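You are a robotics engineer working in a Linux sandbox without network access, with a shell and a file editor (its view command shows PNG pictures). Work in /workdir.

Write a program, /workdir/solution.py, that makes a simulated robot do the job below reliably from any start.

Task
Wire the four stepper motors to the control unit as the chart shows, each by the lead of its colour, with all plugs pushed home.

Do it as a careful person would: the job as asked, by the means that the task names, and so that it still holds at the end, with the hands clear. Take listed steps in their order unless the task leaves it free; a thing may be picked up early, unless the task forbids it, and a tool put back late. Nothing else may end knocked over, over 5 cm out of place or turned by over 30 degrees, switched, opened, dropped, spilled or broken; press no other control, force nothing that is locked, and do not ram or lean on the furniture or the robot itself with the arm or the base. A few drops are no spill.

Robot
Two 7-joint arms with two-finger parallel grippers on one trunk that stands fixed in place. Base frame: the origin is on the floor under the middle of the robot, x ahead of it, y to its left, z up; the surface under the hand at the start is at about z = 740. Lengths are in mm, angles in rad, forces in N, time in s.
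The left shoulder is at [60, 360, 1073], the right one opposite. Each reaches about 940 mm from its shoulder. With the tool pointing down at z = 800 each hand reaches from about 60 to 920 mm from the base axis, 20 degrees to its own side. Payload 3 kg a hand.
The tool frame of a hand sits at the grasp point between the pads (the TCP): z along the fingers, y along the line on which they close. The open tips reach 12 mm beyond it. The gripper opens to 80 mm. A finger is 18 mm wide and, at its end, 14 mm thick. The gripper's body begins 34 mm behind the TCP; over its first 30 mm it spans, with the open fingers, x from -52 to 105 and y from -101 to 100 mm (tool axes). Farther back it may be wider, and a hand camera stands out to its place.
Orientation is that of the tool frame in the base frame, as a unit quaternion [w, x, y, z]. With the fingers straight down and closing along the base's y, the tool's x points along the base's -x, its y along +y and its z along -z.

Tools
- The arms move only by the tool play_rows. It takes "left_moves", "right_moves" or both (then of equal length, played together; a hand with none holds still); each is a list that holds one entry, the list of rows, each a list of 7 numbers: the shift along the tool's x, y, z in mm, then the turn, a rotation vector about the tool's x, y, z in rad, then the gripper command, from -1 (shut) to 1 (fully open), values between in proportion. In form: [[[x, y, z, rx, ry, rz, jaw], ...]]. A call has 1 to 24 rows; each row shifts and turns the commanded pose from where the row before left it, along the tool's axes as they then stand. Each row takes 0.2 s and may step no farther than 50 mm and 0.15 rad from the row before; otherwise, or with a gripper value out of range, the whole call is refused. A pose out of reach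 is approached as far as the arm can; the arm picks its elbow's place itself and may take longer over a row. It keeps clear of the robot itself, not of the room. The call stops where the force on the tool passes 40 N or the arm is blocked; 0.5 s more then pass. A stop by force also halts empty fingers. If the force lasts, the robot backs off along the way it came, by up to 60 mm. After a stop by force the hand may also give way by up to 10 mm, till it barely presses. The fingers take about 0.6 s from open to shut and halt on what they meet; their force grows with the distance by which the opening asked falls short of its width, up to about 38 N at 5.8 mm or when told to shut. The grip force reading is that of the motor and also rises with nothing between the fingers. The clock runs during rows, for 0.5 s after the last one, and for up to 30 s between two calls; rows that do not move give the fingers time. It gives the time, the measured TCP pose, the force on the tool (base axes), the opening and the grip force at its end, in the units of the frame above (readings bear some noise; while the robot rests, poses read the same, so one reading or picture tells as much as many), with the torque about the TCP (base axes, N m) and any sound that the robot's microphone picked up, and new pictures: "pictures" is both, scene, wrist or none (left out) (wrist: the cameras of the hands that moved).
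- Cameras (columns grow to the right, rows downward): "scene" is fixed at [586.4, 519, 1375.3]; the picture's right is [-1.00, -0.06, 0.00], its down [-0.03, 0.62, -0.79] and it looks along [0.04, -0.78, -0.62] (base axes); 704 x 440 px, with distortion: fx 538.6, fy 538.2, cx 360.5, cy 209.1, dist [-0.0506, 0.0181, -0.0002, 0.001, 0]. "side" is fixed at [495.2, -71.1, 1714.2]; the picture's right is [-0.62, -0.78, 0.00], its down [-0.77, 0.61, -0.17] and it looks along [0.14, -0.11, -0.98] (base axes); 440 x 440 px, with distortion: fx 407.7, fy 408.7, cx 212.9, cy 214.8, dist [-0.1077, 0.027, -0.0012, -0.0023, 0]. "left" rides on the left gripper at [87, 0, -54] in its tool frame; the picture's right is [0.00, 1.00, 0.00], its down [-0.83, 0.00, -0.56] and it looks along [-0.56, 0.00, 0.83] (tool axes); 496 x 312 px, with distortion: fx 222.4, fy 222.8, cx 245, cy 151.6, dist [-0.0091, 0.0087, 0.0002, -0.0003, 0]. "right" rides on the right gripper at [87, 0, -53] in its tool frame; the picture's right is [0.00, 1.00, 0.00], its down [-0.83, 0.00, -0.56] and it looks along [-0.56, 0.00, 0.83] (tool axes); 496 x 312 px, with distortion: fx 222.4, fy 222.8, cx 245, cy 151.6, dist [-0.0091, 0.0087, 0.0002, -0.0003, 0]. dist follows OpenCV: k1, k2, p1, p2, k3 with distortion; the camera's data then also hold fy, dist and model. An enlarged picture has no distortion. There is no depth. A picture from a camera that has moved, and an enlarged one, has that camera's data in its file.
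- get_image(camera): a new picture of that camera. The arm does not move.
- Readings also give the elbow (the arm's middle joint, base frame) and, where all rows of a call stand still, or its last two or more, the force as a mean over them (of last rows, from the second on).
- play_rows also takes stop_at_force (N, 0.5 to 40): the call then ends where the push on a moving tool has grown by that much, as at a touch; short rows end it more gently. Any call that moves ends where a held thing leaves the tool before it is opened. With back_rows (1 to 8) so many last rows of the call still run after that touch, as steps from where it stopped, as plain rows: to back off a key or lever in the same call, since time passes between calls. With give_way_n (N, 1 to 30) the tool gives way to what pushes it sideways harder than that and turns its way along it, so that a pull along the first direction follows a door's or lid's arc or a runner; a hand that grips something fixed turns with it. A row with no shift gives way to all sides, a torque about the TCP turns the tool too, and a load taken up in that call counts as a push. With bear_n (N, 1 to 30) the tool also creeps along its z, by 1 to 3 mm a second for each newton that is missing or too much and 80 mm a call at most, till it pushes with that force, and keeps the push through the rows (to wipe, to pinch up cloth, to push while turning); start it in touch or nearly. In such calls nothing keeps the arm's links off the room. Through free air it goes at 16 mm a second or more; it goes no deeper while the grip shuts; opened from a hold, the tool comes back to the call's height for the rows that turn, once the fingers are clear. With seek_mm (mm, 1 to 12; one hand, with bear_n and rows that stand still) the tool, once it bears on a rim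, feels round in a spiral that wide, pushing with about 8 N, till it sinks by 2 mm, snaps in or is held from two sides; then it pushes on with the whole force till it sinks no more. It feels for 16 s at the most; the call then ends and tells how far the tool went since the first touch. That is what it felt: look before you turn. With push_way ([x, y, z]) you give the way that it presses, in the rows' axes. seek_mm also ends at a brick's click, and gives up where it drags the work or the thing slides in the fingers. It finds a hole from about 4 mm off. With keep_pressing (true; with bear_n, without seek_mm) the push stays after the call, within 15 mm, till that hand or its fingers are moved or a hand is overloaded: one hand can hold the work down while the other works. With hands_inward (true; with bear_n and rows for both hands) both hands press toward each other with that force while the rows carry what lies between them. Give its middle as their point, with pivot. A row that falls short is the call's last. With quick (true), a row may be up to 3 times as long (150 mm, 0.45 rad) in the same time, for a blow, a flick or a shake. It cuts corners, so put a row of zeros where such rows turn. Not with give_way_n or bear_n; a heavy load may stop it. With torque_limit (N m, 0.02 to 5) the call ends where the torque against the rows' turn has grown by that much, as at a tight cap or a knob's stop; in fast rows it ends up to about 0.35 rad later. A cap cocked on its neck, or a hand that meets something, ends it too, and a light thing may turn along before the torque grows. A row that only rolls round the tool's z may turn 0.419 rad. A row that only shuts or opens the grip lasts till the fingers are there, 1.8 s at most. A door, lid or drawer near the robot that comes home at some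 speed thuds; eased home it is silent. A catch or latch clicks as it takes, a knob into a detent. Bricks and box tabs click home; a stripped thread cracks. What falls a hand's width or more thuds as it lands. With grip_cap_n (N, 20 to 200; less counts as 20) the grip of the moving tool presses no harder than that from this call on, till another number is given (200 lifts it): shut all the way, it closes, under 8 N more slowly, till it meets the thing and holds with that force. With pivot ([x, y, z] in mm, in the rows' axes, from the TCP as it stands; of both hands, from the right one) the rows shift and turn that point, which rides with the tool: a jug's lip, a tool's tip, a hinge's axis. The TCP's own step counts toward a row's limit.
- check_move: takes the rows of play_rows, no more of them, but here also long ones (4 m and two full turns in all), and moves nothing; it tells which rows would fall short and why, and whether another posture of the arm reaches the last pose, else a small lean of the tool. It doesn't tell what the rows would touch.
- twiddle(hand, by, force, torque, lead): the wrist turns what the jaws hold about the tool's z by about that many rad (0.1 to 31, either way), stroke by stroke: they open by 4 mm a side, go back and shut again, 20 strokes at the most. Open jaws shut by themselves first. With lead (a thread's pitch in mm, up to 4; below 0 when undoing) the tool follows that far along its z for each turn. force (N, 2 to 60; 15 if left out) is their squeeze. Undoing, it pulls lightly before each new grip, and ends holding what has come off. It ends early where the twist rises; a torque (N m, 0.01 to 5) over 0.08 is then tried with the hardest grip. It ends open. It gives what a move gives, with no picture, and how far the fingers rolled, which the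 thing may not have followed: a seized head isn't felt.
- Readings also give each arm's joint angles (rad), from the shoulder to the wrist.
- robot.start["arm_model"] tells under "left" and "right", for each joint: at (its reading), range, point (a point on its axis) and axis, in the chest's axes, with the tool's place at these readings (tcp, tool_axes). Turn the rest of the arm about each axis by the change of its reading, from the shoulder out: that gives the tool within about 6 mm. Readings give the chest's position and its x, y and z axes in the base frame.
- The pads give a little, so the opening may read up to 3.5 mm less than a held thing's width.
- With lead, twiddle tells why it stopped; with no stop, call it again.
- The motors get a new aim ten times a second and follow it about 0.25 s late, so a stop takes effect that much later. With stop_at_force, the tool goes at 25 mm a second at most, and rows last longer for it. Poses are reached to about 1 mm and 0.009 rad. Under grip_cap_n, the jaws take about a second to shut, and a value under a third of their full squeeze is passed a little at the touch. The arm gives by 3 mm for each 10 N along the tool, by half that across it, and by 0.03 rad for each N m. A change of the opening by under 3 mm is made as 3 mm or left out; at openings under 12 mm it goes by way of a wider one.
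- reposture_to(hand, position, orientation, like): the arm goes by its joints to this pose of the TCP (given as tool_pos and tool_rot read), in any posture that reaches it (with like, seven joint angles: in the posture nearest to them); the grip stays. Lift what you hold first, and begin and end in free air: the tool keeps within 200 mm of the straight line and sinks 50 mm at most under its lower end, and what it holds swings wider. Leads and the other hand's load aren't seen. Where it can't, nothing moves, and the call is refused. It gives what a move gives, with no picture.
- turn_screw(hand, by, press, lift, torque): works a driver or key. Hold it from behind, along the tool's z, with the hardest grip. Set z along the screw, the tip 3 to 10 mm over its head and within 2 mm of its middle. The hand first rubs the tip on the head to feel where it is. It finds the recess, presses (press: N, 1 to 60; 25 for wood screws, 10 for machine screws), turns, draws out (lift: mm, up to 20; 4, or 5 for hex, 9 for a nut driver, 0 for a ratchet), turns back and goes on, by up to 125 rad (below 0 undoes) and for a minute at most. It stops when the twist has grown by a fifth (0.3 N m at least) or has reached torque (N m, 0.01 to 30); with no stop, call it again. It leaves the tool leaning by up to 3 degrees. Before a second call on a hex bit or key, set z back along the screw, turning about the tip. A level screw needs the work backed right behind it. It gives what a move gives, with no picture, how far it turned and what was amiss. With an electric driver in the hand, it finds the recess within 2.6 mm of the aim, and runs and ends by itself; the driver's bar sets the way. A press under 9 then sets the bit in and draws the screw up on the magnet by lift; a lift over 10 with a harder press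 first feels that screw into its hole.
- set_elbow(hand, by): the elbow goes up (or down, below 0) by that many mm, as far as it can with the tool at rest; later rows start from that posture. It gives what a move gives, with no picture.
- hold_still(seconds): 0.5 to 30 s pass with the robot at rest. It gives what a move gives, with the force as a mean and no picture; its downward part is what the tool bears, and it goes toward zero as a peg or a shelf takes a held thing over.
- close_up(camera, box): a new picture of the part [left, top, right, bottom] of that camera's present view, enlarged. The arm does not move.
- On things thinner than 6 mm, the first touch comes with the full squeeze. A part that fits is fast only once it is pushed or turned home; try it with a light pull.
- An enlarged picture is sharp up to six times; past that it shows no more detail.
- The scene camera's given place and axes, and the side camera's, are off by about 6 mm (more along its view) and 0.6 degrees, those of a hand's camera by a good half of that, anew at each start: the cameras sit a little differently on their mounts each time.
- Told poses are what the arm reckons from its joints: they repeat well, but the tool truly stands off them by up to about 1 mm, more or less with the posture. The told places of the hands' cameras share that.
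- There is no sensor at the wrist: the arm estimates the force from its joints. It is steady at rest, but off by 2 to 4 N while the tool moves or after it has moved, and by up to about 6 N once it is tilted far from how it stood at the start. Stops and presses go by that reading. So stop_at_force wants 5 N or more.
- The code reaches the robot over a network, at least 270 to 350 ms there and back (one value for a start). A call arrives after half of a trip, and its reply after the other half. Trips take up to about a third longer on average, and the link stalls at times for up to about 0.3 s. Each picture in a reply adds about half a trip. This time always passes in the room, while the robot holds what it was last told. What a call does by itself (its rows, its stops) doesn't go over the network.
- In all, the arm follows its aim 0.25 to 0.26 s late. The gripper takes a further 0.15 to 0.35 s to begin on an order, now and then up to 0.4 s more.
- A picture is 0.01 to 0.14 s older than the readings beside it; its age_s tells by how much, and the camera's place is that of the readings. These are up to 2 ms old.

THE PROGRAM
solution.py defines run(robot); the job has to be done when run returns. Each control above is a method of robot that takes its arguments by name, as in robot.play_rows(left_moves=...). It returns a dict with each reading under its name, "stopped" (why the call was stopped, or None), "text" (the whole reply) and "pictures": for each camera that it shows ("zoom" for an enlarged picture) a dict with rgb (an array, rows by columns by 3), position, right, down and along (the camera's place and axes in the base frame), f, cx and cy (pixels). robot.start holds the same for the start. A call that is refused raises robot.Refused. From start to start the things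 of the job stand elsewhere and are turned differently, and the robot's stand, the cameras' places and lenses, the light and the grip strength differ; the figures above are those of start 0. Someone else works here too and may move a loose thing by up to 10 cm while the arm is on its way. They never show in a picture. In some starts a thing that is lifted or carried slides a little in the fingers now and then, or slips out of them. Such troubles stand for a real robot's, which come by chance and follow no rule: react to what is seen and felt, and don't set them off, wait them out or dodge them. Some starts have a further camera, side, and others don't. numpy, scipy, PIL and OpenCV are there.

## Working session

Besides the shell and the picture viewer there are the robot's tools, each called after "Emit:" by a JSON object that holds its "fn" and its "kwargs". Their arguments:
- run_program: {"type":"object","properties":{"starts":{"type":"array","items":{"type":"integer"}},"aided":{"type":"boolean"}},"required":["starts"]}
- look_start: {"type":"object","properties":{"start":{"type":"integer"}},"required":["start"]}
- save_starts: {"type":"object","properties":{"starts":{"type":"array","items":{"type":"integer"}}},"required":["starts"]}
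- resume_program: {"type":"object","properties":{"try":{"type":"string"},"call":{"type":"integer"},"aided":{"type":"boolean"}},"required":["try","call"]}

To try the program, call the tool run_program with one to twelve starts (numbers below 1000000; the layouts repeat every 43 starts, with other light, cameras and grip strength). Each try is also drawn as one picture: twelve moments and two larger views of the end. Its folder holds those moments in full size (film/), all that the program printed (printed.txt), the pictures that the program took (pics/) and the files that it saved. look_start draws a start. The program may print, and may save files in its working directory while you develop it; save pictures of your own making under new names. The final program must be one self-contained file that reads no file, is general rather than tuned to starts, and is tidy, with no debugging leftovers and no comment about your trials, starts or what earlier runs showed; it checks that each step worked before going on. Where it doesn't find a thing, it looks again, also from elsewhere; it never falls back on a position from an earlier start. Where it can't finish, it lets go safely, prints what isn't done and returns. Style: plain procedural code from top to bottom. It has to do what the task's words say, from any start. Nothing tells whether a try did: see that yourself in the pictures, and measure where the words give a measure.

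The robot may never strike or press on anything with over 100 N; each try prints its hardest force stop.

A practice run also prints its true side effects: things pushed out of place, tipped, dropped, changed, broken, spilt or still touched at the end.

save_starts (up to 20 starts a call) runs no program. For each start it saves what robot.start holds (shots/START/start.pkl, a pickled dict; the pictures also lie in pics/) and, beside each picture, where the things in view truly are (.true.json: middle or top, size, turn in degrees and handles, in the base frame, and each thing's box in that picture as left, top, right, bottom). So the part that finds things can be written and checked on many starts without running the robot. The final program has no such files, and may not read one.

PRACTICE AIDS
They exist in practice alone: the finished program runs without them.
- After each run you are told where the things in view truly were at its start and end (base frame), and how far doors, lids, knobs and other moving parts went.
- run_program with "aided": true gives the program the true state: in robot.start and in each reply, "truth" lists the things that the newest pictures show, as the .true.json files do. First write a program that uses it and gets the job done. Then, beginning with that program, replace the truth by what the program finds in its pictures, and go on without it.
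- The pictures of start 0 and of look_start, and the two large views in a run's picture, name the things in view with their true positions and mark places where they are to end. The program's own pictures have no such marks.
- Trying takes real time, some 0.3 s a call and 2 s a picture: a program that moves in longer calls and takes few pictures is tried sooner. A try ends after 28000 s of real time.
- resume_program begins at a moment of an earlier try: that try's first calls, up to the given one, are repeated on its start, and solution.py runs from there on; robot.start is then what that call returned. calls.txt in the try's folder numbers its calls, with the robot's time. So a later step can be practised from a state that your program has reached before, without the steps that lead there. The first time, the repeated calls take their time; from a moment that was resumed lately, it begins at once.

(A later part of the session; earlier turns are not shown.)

View /workdir/tmp/m0.png

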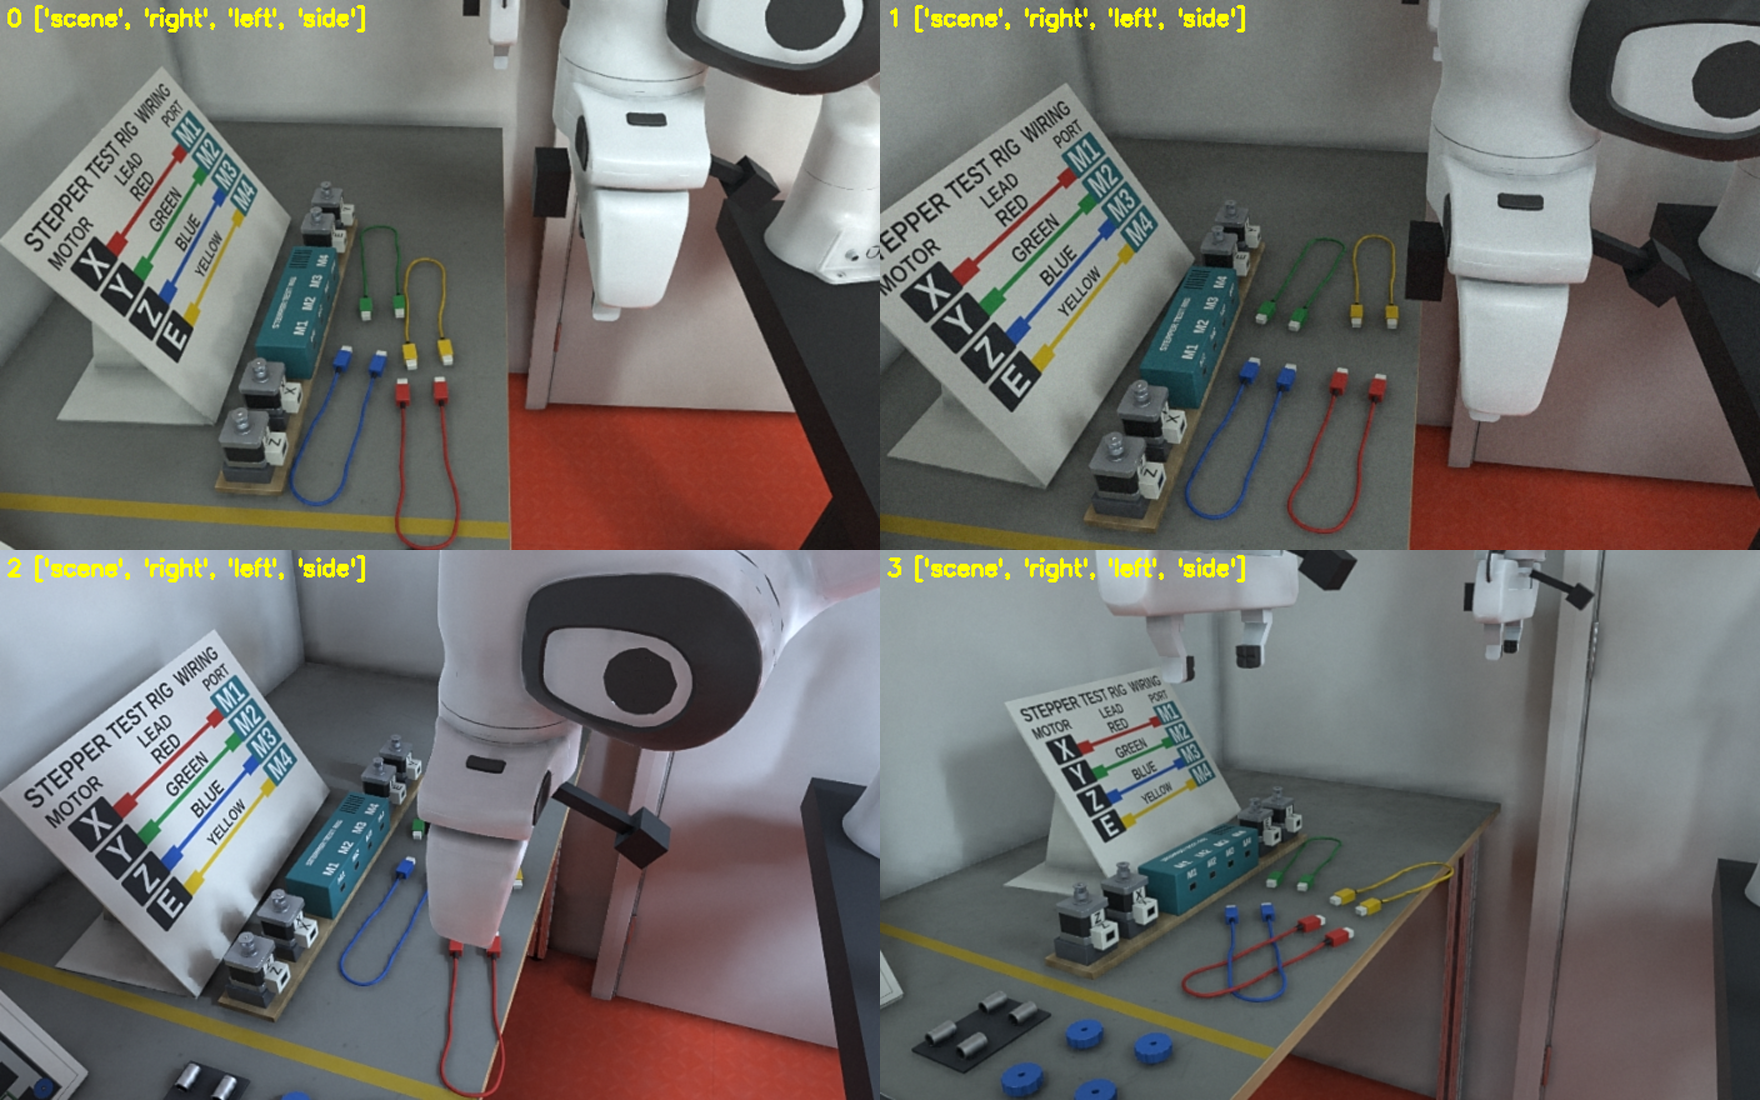

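View /workdir/tmp/m4.png

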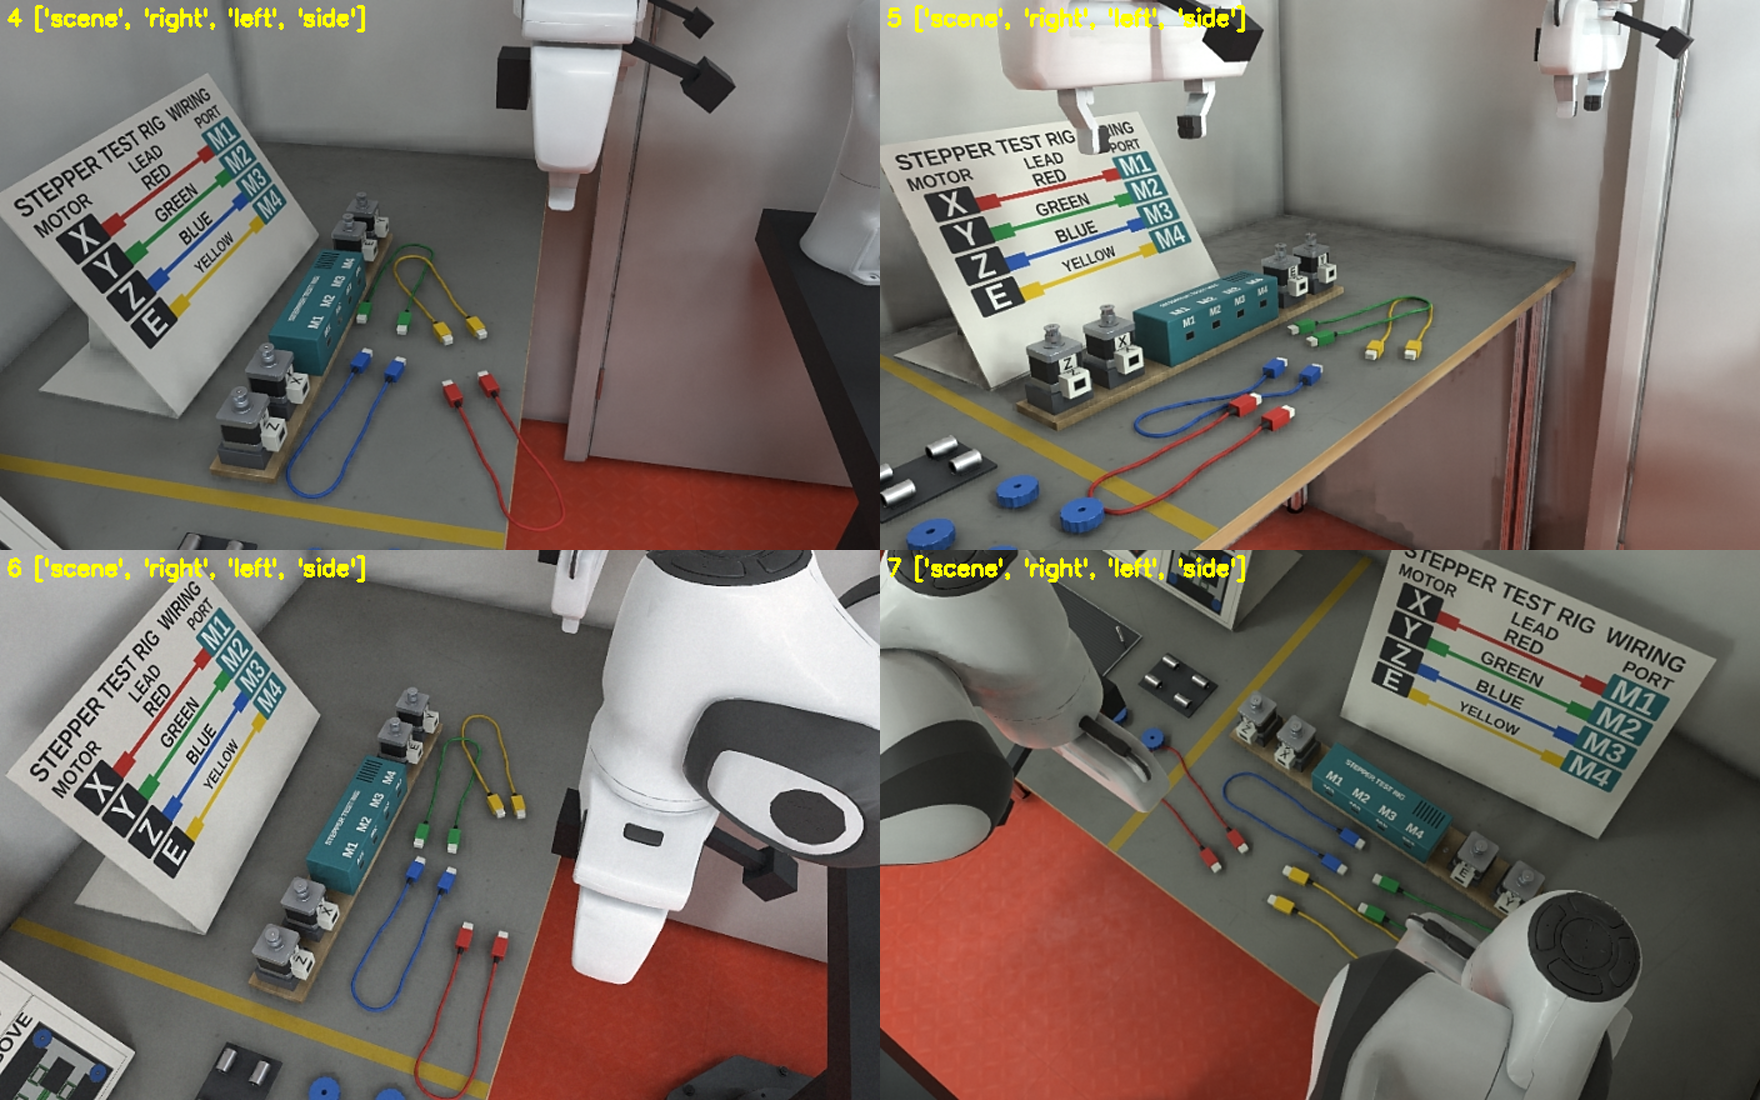

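```bash
cd /workdir; cat > mont2.py <<'E'
import pickle,numpy as np,cv2,sys,json
def load(i): return pickle.load(open(f'shots/{i}/start.pkl','rb'))
def proj(c,P):
    d=np.asarray(P,float)-c['position']; z=d@c['along']; x=d@c['right']/z; y=d@c['down']/z
    k1,k2,p1,p2,k3=c['dist']; r=x*x+y*y; s=1+k1*r+k2*r*r
    return c['cx']+c['f']*(x*s+2*p1*x*y+p2*(r+2*x*x)), c['cy']+c['fy']*(y*s+p1*(r+2*y*y)+2*p2*x*y)
ims=[]
for i in range(8,32):
    d=load(i); c=d['pictures']['scene']; im=c['rgb'][:,:,::-1].copy()
    u,v=proj(c,[780,-80,790]); u=int(np.clip(u,200,504)); v=int(np.clip(v,160,280))
    im=cv2.resize(im[v-160:v+160,u-200:u+200],(500,400),interpolation=cv2.INTER_CUBIC)
    cv2.putText(im,str(i),(5,20),0,0.6,(0,255,255),2); ims.append(im)
for k in range(2):
    cv2.imwrite(f'tmp/n{k}.png',np.vstack([np.hstack(ims[k*12+j*4:k*12+j*4+4]) for j in range(3)]))
for i in range(32):
    t=json.load(open(f'shots/{i}/pics/000_scene.true.json'))['things']
    print(i,' '.join(f"{x['name'][0]}({x['centre'][0]:.0f},{x['centre'][1]:.0f},{x['centre'][2]:.0f},{x['yaw']:.0f}{'' if x['tilt']==90 else ' T'+str(x['tilt'])})" for x in t if 'plug' in x['name']), set(x['name'] for x in t if not any(w in x['name'] for w in ('plug','lead','nut'))))
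E
python3 mont2.py
```

```text
0 r(627,-25,746,-173) r(672,-20,746,-173) g(694,-180,746,10) g(740,-173,746,9) b(709,-65,746,173) b(754,-71,746,173) y(625,-96,746,13) y(670,-86,746,13) set()
1 r(591,6,746,174) r(637,1,746,174) g(703,-113,746,-11) g(748,-122,746,-11) b(699,2,746,173) b(745,-4,746,173) y(583,-133,746,5) y(629,-129,746,5) set()
2 r(582,43,746,-165) r(627,55,746,-165) g(705,-161,746,15) g(750,-149,746,15) b(690,-53,746,176) b(736,-57,746,176) y(587,-90,746,21) y(630,-74,746,21) set()
3 r(586,22,746,159) r(632,6,747,160 T87) g(697,-110,746,11) g(743,-101,746,11) b(696,0,746,-144) b(733,28,747,-145) y(585,-75,746,-18) y(628,-90,746,-18) set()
4 r(587,44,746,-149) r(626,67,746,-149) g(714,-60,747,3 T87) g(773,-74,746,3) b(704,38,746,170) b(749,29,746,170) y(618,-66,746,35) y(660,-46,746,34) set()
5 r(616,34,746,177) r(662,32,746,177) g(699,-160,746,-15) g(743,-177,746,-16) b(648,-65,746,-168) b(693,-56,746,-168) y(587,-194,746,18) y(625,-167,746,16) set()
6 r(584,75,746,-177) r(630,78,746,-177) g(693,-69,746,12) g(739,-63,746,5) b(679,4,746,177) b(725,1,746,177) y(625,-158,746,29) y(656,-148,747,40 T88) set()
7 r(617,123,746,163) r(661,109,746,163) g(688,-111,746,9) g(733,-103,746,9) b(713,-21,746,-178) b(759,-20,746,-178) y(624,-3,746,10) y(670,5,746,10) set()
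8 r(608,77,746,-163) r(652,90,746,-163) g(702,-91,746,-12) g(747,-100,746,-12) b(698,60,746,-179) b(744,60,746,-179) y(614,-121,746,-27) y(655,-141,746,-27) {'linear bearing'}
9 r(588,74,746,150) r(630,56,746,155) g(683,-141,746,15) g(728,-130,746,15) b(725,89,746,180) b(753,65,746,173) y(628,-24,746,5) y(674,-20,746,5) set()
10 r(610,-65,746,-163) r(654,-52,746,-163) g(710,-168,746,7) g(756,-163,746,7) b(704,-59,746,-178) b(750,-57,746,-178) y(599,-199,746,11) y(645,-190,746,10) set()
11 r(615,8,746,176) r(660,5,746,176) g(702,-155,746,2) g(748,-154,746,2) b(700,-77,746,176) b(746,-80,746,176) y(615,-141,746,-18) y(658,-155,746,-18) set()
12 r(608,120,746,178) r(654,118,746,178) g(696,-77,746,-17) g(740,-91,746,-17) b(705,45,746,153) b(746,24,746,153) y(588,-84,746,-22) y(630,-102,746,-22) set()
13 r(618,7,746,-174) r(663,12,746,-174) g(707,-61,746,-14) g(753,-69,746,-12) b(709,21,746,-170) b(754,29,746,-170) y(599,-121,746,17) y(639,-124,746,22) set()
14 r(671,136,746,-168) r(716,145,746,-168) g(717,-137,746,-19) g(743,-112,746,0) b(677,36,746,164) b(721,24,746,164) y(603,-107,746,24) y(646,-92,746,26) set()
15 r(587,76,746,-179) r(633,76,746,-179) g(710,-87,746,7) g(756,-85,746,4) b(708,-8,746,175) b(753,-12,746,175) y(612,-89,746,20) y(655,-73,746,19) set()
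16 r(604,57,746,-153) r(645,78,746,-153) g(704,-134,746,-2) g(750,-136,746,-3) b(645,-66,746,-178) b(691,-65,746,-178) y(611,-202,746,-12) y(656,-211,746,-12) {'linear bearing'}
17 r(616,25,746,-156) r(658,44,746,-156) g(706,-183,746,5) g(751,-178,746,5) b(696,-25,746,-146) b(734,0,746,-146) y(652,-109,746,2) y(698,-107,746,2) set()
18 r(609,44,746,162) r(653,30,746,162) g(686,-134,746,5) g(732,-129,747,6) b(703,92,747,154) b(744,72,746,154) y(702,-36,746,4) y(748,-33,746,4) set()
19 r(614,-1,746,-169) r(659,7,746,-169) g(697,-152,746,19) g(740,-137,746,19) b(675,73,746,165) b(719,61,746,165) y(585,-114,746,-31) y(624,-138,746,-31) set()
20 r(607,9,746,-166) r(652,20,746,-166) g(705,-61,746,1) g(751,-60,746,1) b(697,15,746,174) b(743,10,746,174) y(615,-93,746,-5) y(661,-97,746,-5) {'linear bearing'}
21 r(611,51,746,-164) r(655,64,746,-164) g(704,-118,746,-7) g(750,-124,746,-7) b(692,1,746,174) b(737,-4,746,174) y(611,-71,746,-9) y(656,-78,746,-9) set()
22 r(586,95,746,172) r(629,95,746,172) g(699,-157,746,29) g(739,-135,746,29) b(656,9,746,178) b(688,-1,746,173) y(585,-85,746,15) y(630,-73,746,15) set()
23 r(594,68,746,160) r(637,53,746,160) g(710,-143,746,-12) g(755,-153,746,-12) b(712,77,746,-180) b(757,78,746,-180) y(630,-75,746,17) y(674,-62,746,17) set()
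24 r(588,13,746,162) r(630,-8,746,165) g(711,-157,746,8) g(756,-150,746,8) b(690,3,746,-167) b(730,11,746,-167) y(593,-159,746,4) y(639,-156,746,4) {'linear bearing'}
25 r(595,42,746,-153) r(636,62,746,-153) g(705,-103,746,-2) g(751,-105,746,-2) b(674,-31,746,-173) b(720,-26,746,-173) y(614,-198,746,-5) y(660,-202,746,-5) set()
26 r(619,-19,746,178) r(665,-21,746,178) g(711,-122,746,-4) g(757,-121,746,-5) b(708,23,746,172) b(753,16,746,171) y(601,-159,746,16) y(646,-174,746,15) set()
27 r(618,103,746,-162) r(662,117,746,-163) g(697,-109,746,12) g(742,-100,746,12) b(683,5,746,-161) b(727,20,746,-161) y(586,-42,746,-22) y(629,-59,746,-23) set()
28 r(590,-15,746,-158) r(633,3,746,-158) g(692,-53,746,-13) g(734,-58,746,-15) b(695,31,746,173) b(740,25,746,173) y(576,-101,746,10) y(616,-99,747,10) {'linear bearing'}
29 r(614,95,746,-177) r(660,98,746,-177) g(716,-56,746,-17) g(753,-83,746,-12) b(704,92,746,159) b(747,75,746,159) y(591,-109,746,9) y(637,-110,746,6) set()
30 r(590,95,746,-175) r(636,99,746,-175) g(693,-46,746,-7) g(739,-52,746,-7) b(693,48,746,-143) b(730,76,746,-143) y(591,-118,746,-25) y(633,-137,746,-25) set()
31 r(597,16,746,-153) r(638,36,746,-153) g(701,-100,746,-22) g(744,-119,746,-25) b(680,4,746,-176) b(726,8,746,-176) y(585,-79,746,1) y(631,-84,746,-1) set()
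```

View /workdir/tmp/n0.png

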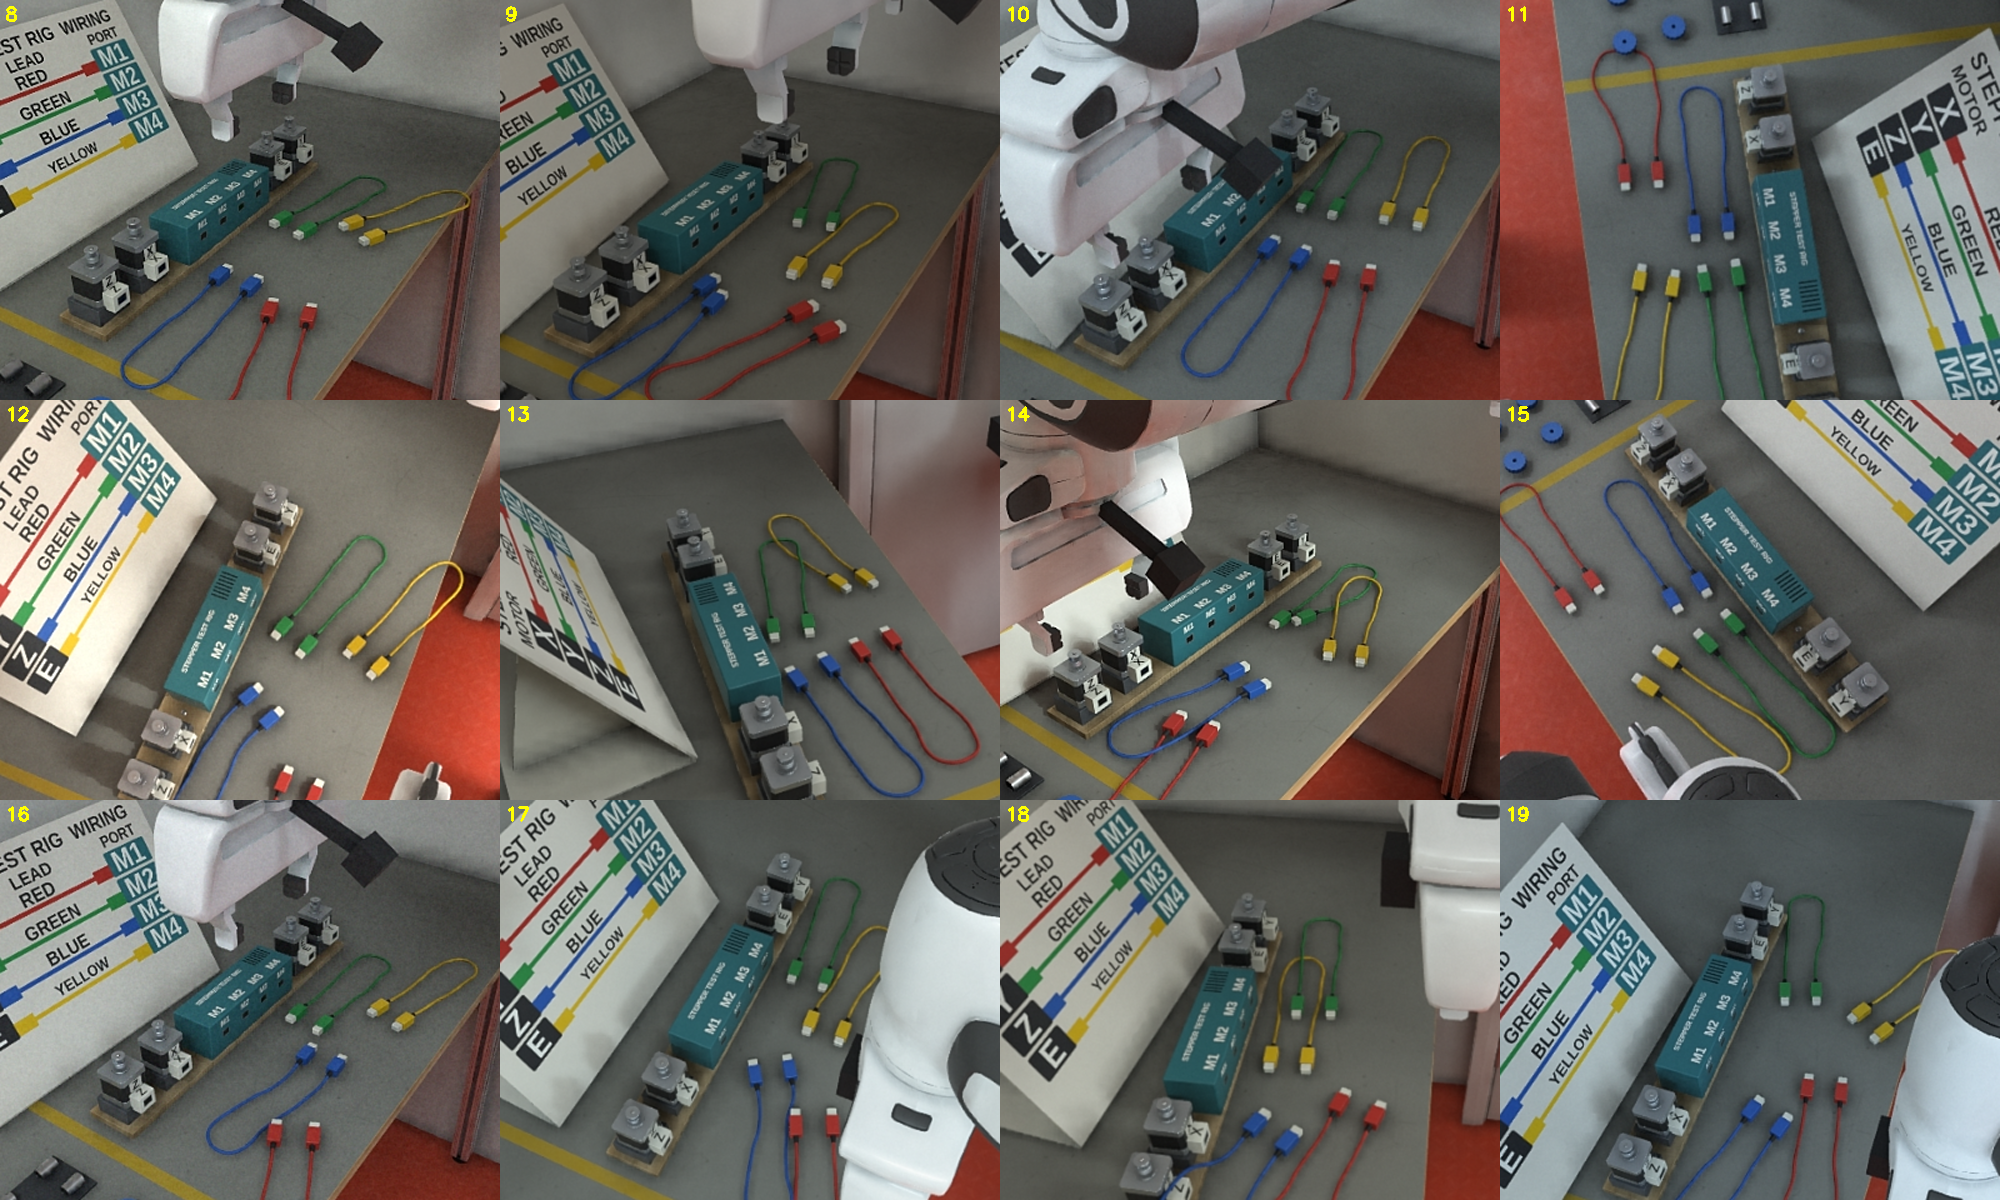

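View /workdir/tmp/n1.png

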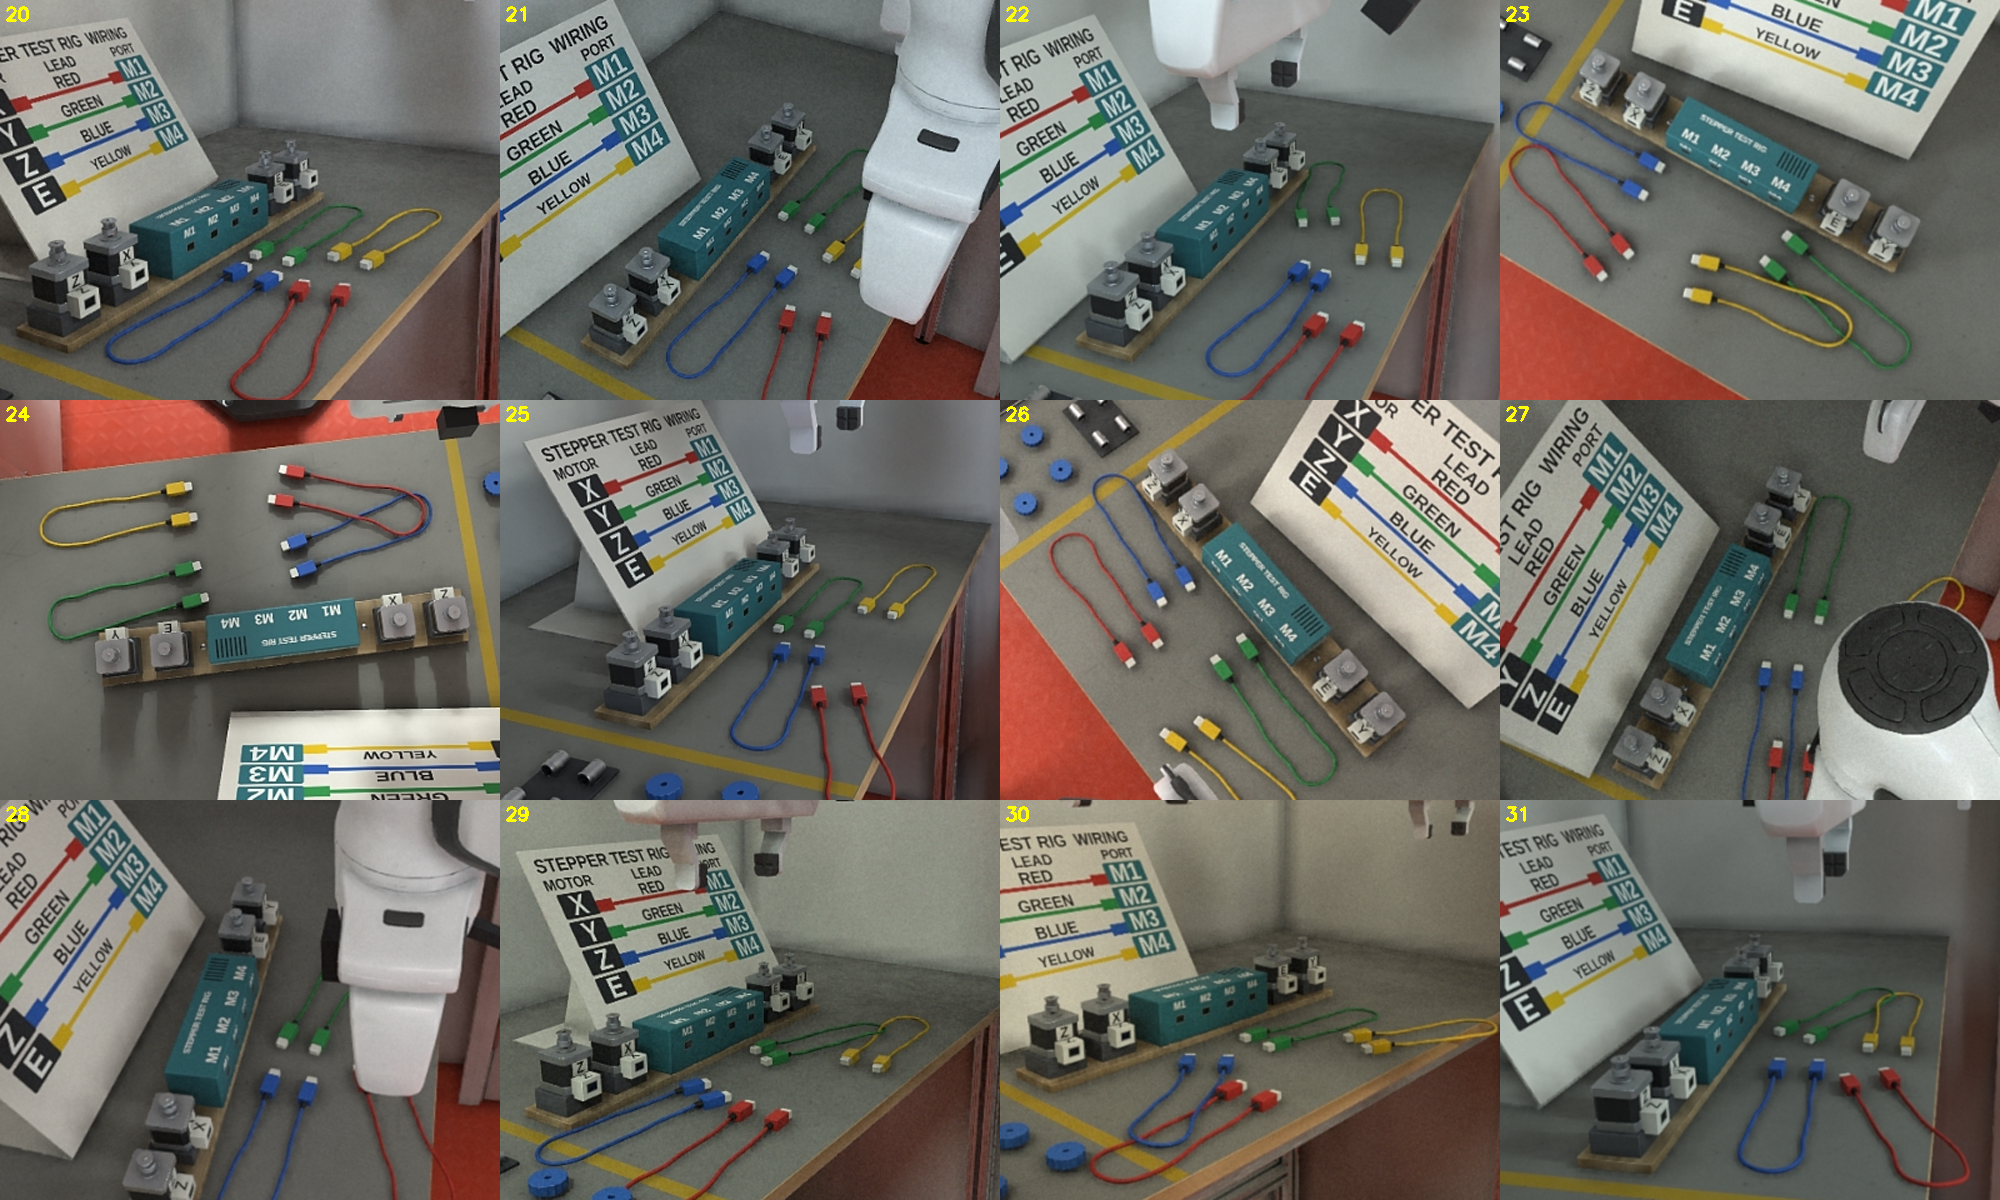

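```bash
cd /workdir
cat > lib.py <<'E'
import numpy as np, pickle
from scipy.spatial.transform import Rotation as Rot
def quatR(q): return Rot.from_quat([q[1],q[2],q[3],q[0]]).as_matrix()
DOWN=np.array([[-1.,0,0],[0,1,0],[0,0,-1]])
def ori(yaw=0,tilt=0,roll=0):
    return Rot.from_euler('z',yaw,degrees=True).as_matrix()@Rot.from_euler('x',roll,degrees=True).as_matrix()@Rot.from_euler('y',-tilt,degrees=True).as_matrix()@DOWN
S={}
def pose(h): return np.array(S['r'][h+'_tool_pos'],float),quatR(S['r'][h+'_tool_rot'])
def rows_to(p,R,p1,R1,jaw,step=30,turn=0.12):
    rv=Rot.from_matrix(R.T@R1).as_rotvec(); n=max(1,int(np.ceil(max(np.linalg.norm(p1-p)/step,np.linalg.norm(rv)/turn))))
    rows=[];Rc=R
    for i in range(n):
        rows.append([*(Rc.T@(p1-p)/n),*(rv/n),jaw]); Rc=Rc@Rot.from_rotvec(rv/n).as_matrix()
    return [[float(v) for v in r] for r in rows]
def play(robot,h,rows,**k):
    for i in range(0,len(rows),24):
        S['r']=robot.play_rows(**{h+'_moves':[rows[i:i+24]]},**k)
        if S['r']['stopped']: print('STOP',S['r']['stopped']); break
    return S['r']
def go(robot,h,p1,R1,jaw=1,step=30,**k):
    p,R=pose(h); r=play(robot,h,rows_to(p,R,np.array(p1,float),R1,jaw,step),**k)
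    p,R=pose(h); print(h,'t',r['t'],'err',(p-p1).round(1),np.degrees(Rot.from_matrix(R@R1.T).as_rotvec()).round(2),'F',r[h+'_contact_force'],'w',r[h+'_grip_width'],r[h+'_grasp_force'],r[h+'_joint angles'])
    return r
E
cat > main.py <<'E'
def run(robot):
    S['r']=robot.start; out=[]
    def snap(h,boxes=()):
        r=robot.get_image(camera=h); out.append((h,S['r'][h+'_tool_pos'],S['r'][h+'_tool_rot'],r['pictures']))
        for b in boxes:
            r=robot.close_up(camera=h,box=list(b)); out.append((h,S['r'][h+'_tool_pos'],S['r'][h+'_tool_rot'],r['pictures']))
            print(r['text'], {k:(v.shape if k=='rgb' else v) for k,v in r['pictures']['zoom'].items()})
    go(robot,'left',[500,350,1050],ori())
    r=go(robot,'right',[660,-80,1000],ori()); print(r['text'])
    snap('right',[(120,60,370,220)])
    go(robot,'right',[680,-80,880],ori(0,20))
    snap('right',[(0,60,250,220),(246,60,496,220)])
    go(robot,'right',[720,-80,820],ori(0,20))
    snap('right',[(160,100,330,210)])
    go(robot,'right',[720,-220,820],ori(0,20))
    snap('right',[(160,100,330,210)])
    go(robot,'right',[660,-100,860],ori(0,0))
    go(robot,'right',[650,-60,810],ori(90,0))
    snap('right',[(160,100,330,210)])
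    for c in('scene','side'):
        r=robot.get_image(camera=c); out.append((c,S['r']['right_tool_pos'],S['r']['right_tool_rot'],r['pictures']))
    pickle.dump(out,open('views.pkl','wb'))
E
cat lib.py main.py > solution.py
```

```text
(no output)
```

Emit:
{"fn": "run_program", "kwargs": {"starts": [0]}}

```text
start 0: the program ran to its end; ended at 23 s after 20 calls; force stops 0; side effects: none; picture: runs/003_start0/film.png
truly, at the start (base frame, mm): red lead middle [635.0, 92.0, 742.0]; red plug middle [627.0, -25.0, 746.0], turned -173.0 degrees; red plug middle [672.0, -20.0, 746.0], turned -173.0 degrees; green lead middle [736.0, -291.0, 742.0]; green plug middle [694.0, -180.0, 746.0], turned 10.0 degrees; green plug middle [740.0, -173.0, 746.0], turned 9.0 degrees; blue lead middle [746.0, 46.0, 742.0]; blue plug middle [709.0, -65.0, 746.0], turned 173.0 degrees; blue plug middle [754.0, -71.0, 746.0], turned 173.0 degrees; yellow lead middle [662.0, -206.0, 742.0]; yellow plug middle [625.0, -96.0, 746.0], turned 13.0 degrees; yellow plug middle [670.0, -86.0, 746.0], turned 13.0 degrees; levelling nut middle [641.0, 198.0, 747.0], turned 0.0 degrees; levelling nut middle [641.0, 273.0, 747.0], turned 0.0 degrees; levelling nut middle [713.0, 210.0, 747.0], turned 0.0 degrees; levelling nut middle [713.0, 285.0, 747.0], turned 0.0 degrees
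truly, at the end (base frame, mm): red lead middle [635.0, 92.0, 742.0]; red plug middle [627.0, -25.0, 746.0], turned -173.0 degrees; red plug middle [672.0, -20.0, 746.0], turned -173.0 degrees; green lead middle [736.0, -291.0, 742.0]; green plug middle [694.0, -180.0, 746.0], turned 10.0 degrees; green plug middle [740.0, -173.0, 746.0], turned 9.0 degrees; blue lead middle [746.0, 46.0, 742.0]; blue plug middle [709.0, -65.0, 746.0], turned 173.0 degrees; blue plug middle [754.0, -71.0, 746.0], turned 173.0 degrees; yellow lead middle [662.0, -206.0, 742.0]; yellow plug middle [625.0, -96.0, 746.0], turned 13.0 degrees; yellow plug middle [670.0, -86.0, 746.0], turned 13.0 degrees; levelling nut middle [641.0, 198.0, 747.0], turned 0.0 degrees; levelling nut middle [713.0, 210.0, 747.0], turned 0.0 degrees; linear bearing middle [789.0, 215.0, 751.0], turned -90.0 degrees; linear bearing middle [831.0, 215.0, 751.0], turned -90.0 degrees
1.95 times; it has an f, cx and cy of its own {'position': array([ 572.9,  -80.9, 1053.9]), 'right': array([-0.001 ,  1.    ,  0.0024]), 'down': array([ 8.262e-01, -6.000e-04,  5.634e-01]), 'along': array([ 0.5634,  0.0026, -0.8262]), 'f': 432.8, 'cx': 247.7, 'cy': 178.3, 'age_s': 0.037, 'rgb': (312, 496, 3)}
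right t 8.4 err [ 0.4  1.2 -0.4] [ 0.13  0.19 -0.09] F [-0.2, -1.0, 0.1] w 80.1 0.0 [0.379, 0.543, 0.044, 1.925, -0.426, 0.386, 0.789]
1.95 times; it has an f, cx and cy of its own {'position': array([580.5, -79.6, 900.7]), 'right': array([1.0e-04, 1.0e+00, 6.5e-03]), 'down': array([ 0.586 , -0.0054,  0.8102]), 'along': array([ 0.8102,  0.0037, -0.586 ]), 'f': 432.8, 'cx': 480.7, 'cy': 178.3, 'age_s': 0.048, 'rgb': (312, 496, 3)}
1.95 times; it has an f, cx and cy of its own {'position': array([580.5, -79.6, 900.8]), 'right': array([1.0e-04, 1.0e+00, 6.5e-03]), 'down': array([ 0.586 , -0.0054,  0.8103]), 'along': array([ 0.8103,  0.0037, -0.586 ]), 'f': 432.8, 'cx': 3.1, 'cy': 178.3, 'age_s': 0.04, 'rgb': (312, 496, 3)}
right t 11.2 err [ 0.6 -0.3  0.1] [ 0.25 -0.04 -0.07] F [-1.7, -1.2, -0.2] w 80.1 0.0 [0.372, 0.749, 0.023, 1.745, -0.428, 0.349, 0.768]
2.83 times; it has an f, cx and cy of its own {'position': array([620.4, -80.9, 840.7]), 'right': array([-4.0e-04,  1.0e+00,  5.5e-03]), 'down': array([ 0.5807, -0.0043,  0.8141]), 'along': array([ 0.8141,  0.0035, -0.5807]), 'f': 630.0, 'cx': 247.8, 'cy': 146.1, 'age_s': 0.038, 'rgb': (312, 496, 3)}
right t 13.9 err [0.5 0.  0.8] [-0.13 -0.51  0.09] F [0.1, -0.3, -0.1] w 80.1 0.0 [0.14, 0.651, 0.044, 1.944, -0.422, 0.211, 0.564]
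2.83 times; it has an f, cx and cy of its own {'position': array([ 620.5, -220.4,  841. ]), 'right': array([-0.0013,  1.    , -0.0024]), 'down': array([0.5778, 0.0028, 0.8161]), 'along': array([ 8.161e-01, -3.000e-04, -5.778e-01]), 'f': 630.0, 'cx': 247.8, 'cy': 146.1, 'age_s': 0.035, 'rgb': (312, 496, 3)}
right t 16.8 err [0.1 0.  0.5] [-0.23  0.    0.  ] F [-0.5, -0.7, 0.4] w 80.1 0.0 [0.155, 0.606, 0.278, 1.798, -0.23, 0.771, 0.553]
right t 20.4 err [-0.5 -0.2 -0.6] [-0.08  0.24  0.32] F [0.2, -0.4, -0.4] w 80.1 0.1 [0.007, 0.789, 0.515, 1.731, -0.527, 0.766, -0.791]
2.83 times; it has an f, cx and cy of its own {'position': array([ 649.9, -147.9,  863.4]), 'right': array([-1.    , -0.0021,  0.002 ]), 'down': array([-6.000e-04,  8.257e-01,  5.642e-01]), 'along': array([-0.0028,  0.5642, -0.8257]), 'f': 630.0, 'cx': 247.8, 'cy': 146.1, 'age_s': 0.032, 'rgb': (312, 496, 3)}
```

```bash
cd /workdir; ls runs/003_start0 runs/003_start0/pics; head -c 1800 runs/003_start0/printed.txt; cat runs/003_start0/calls.txt | cut -c1-150 | head -30; python3 -c "
import pickle,numpy as np,cv2
o=pickle.load(open('runs/003_start0/views.pkl','rb'))
ims=[list(v[3].values())[0]['rgb'][:,:,::-1] for v in o]
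print([i.shape for i in ims])
a=[cv2.resize(i,None,fx=1.33,fy=1.33,interpolation=cv2.INTER_CUBIC) for i in ims[:11]]; a.append(a[0]*0)
cv2.imwrite('tmp/a.png',np.vstack([np.hstack(a[j*3:j*3+3]) for j in range(4)]))
cv2.imwrite('tmp/b.png',np.hstack(ims[11:]))
"
```

```text
runs/003_start0:
calls.txt
film
film.png
pics
printed.txt
solution.py
views.pkl

runs/003_start0/pics:
000_left.json
000_left.png
000_right.json
000_right.png
000_scene.json
000_scene.png
000_side.json
000_side.png
004_right.json
004_right.png
005_zoom.json
005_zoom.png
007_right.json
007_right.png
008_zoom.json
008_zoom.png
009_zoom.json
009_zoom.png
012_right.json
012_right.png
013_zoom.json
013_zoom.png
015_right.json
015_right.png
016_zoom.json
016_zoom.png
020_right.json
020_right.png
021_zoom.json
021_zoom.png
022_scene.json
022_scene.png
023_side.json
023_side.png
left t 2.3 err [-0.5  0.3  0.3] [-0.11  0.   -0.11] F [1.4, -2.1, -1.2] w 80.1 0.0 [0.19, -0.304, -0.162, 2.452, -0.056, 0.991, 0.065]
right t 5.5 err [-0.2 -0.4  0.3] [-0.11  0.11 -0.11] F [-0.9, -0.8, -0.9] w 80.1 0.1 [0.239, 0.419, 0.229, 1.689, -0.108, 1.047, 0.504]
t: 5.5
left_tool_pos: [499.4, 349.8, 1050.5]
left_tool_rot: [0.0, 0.0, 1.0, 0.0]
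left_contact_force: [0.3, -1.0, -1.2]
left_wrist_torque: [0.12, 0.07, -0.09]
left_grip_width: 80.1
left_grasp_force: 0.0
left_joint angles: [0.19, -0.304, -0.161, 2.452, -0.058, 0.991, 0.068]
left_elbow: [45.8, 375.9, 1399.0]
right_tool_pos: [659.8, -80.4, 1000.3]
right_tool_rot: [-0.001, 0.001, 1.0, -0.001]
right_contact_force: [-0.9, -0.8, -0.9]
right_wrist_torque: [0.18, -0.05, -0.04]
right_grip_width: 80.1
right_grasp_force: 0.1
right_joint angles: [0.239, 0.419, 0.229, 1.689, -0.108, 1.047, 0.504]
right_elbow: [252.1, -294.1, 1329.0]
right joints allow a turn about the tool's z of: [1.745, -4.538]
chest position: [-0.1, -0.2, 1073.2]
chest axes: [[1.0, 0.0, 0.0001], [0.0, 1.0, 0.0001], [-0.0001, -0.0001, 1.0]]
1.95 times; it has an f, cx and cy of its own {'position': array([ 572.9,  -80.9, 1053.9]), 'right': array([-0.001 ,  1.    ,  0.0024]), 'down': array([ 8.262e-01, -6.000e-04,  5.634e-01]), 'along': array([ 0.5634,  0.0026, -0.8262]), 'f': 432.8, 'cx': 247.7, 'cy': 178.3, 'age_s': 0.037, 'rgb': (312, 496, 3)}
right t 8.4 err [ 0.4  1.2 -0.4] [ 0.13  0.19 -0.09] F [-0.2, -1.0, 0.1] w 80.1 0.0 [0.379, 0.543, 0.044, 1.925, -0.426, 0.386, 0.789]
1.95 times; it has an f, cx and cy of its own {'position': array([580.5, -79.6, 900.7]), 'right': array([1.0e-04, 1.0e+00, 6.5e-03]), 'down': array([ 0.586 , -0.0054,  0.8102]), 'along': array([ 0.8102,  0.0037, -0.586 ]), 'f': 432.8, 'cx': 480.7, 'cy': 178.3, 'age_s': 0.048, 1 2.3 s play_rows
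2 5.5 s play_rows
3 5.9 s get_image
4 6.3 s close_up
5 8.4 s play_rows
6 8.7 s get_image
7 9.2 s close_up
8 9.7 s close_up
9 11.2 s play_rows
10 11.5 s get_image
11 11.9 s close_up
12 13.9 s play_rows
13 14.2 s get_image
14 14.8 s close_up
15 16.8 s play_rows
16 20.4 s play_rows
17 20.7 s get_image
18 21.2 s close_up
19 21.7 s get_image
20 22.2 s get_image
[(312, 496, 3), (312, 496, 3), (312, 496, 3), (312, 496, 3), (312, 496, 3), (312, 496, 3), (312, 496, 3), (312, 496, 3), (312, 496, 3), (312, 496, 3), (312, 496, 3), (440, 704, 3), (440, 440, 3)]
```

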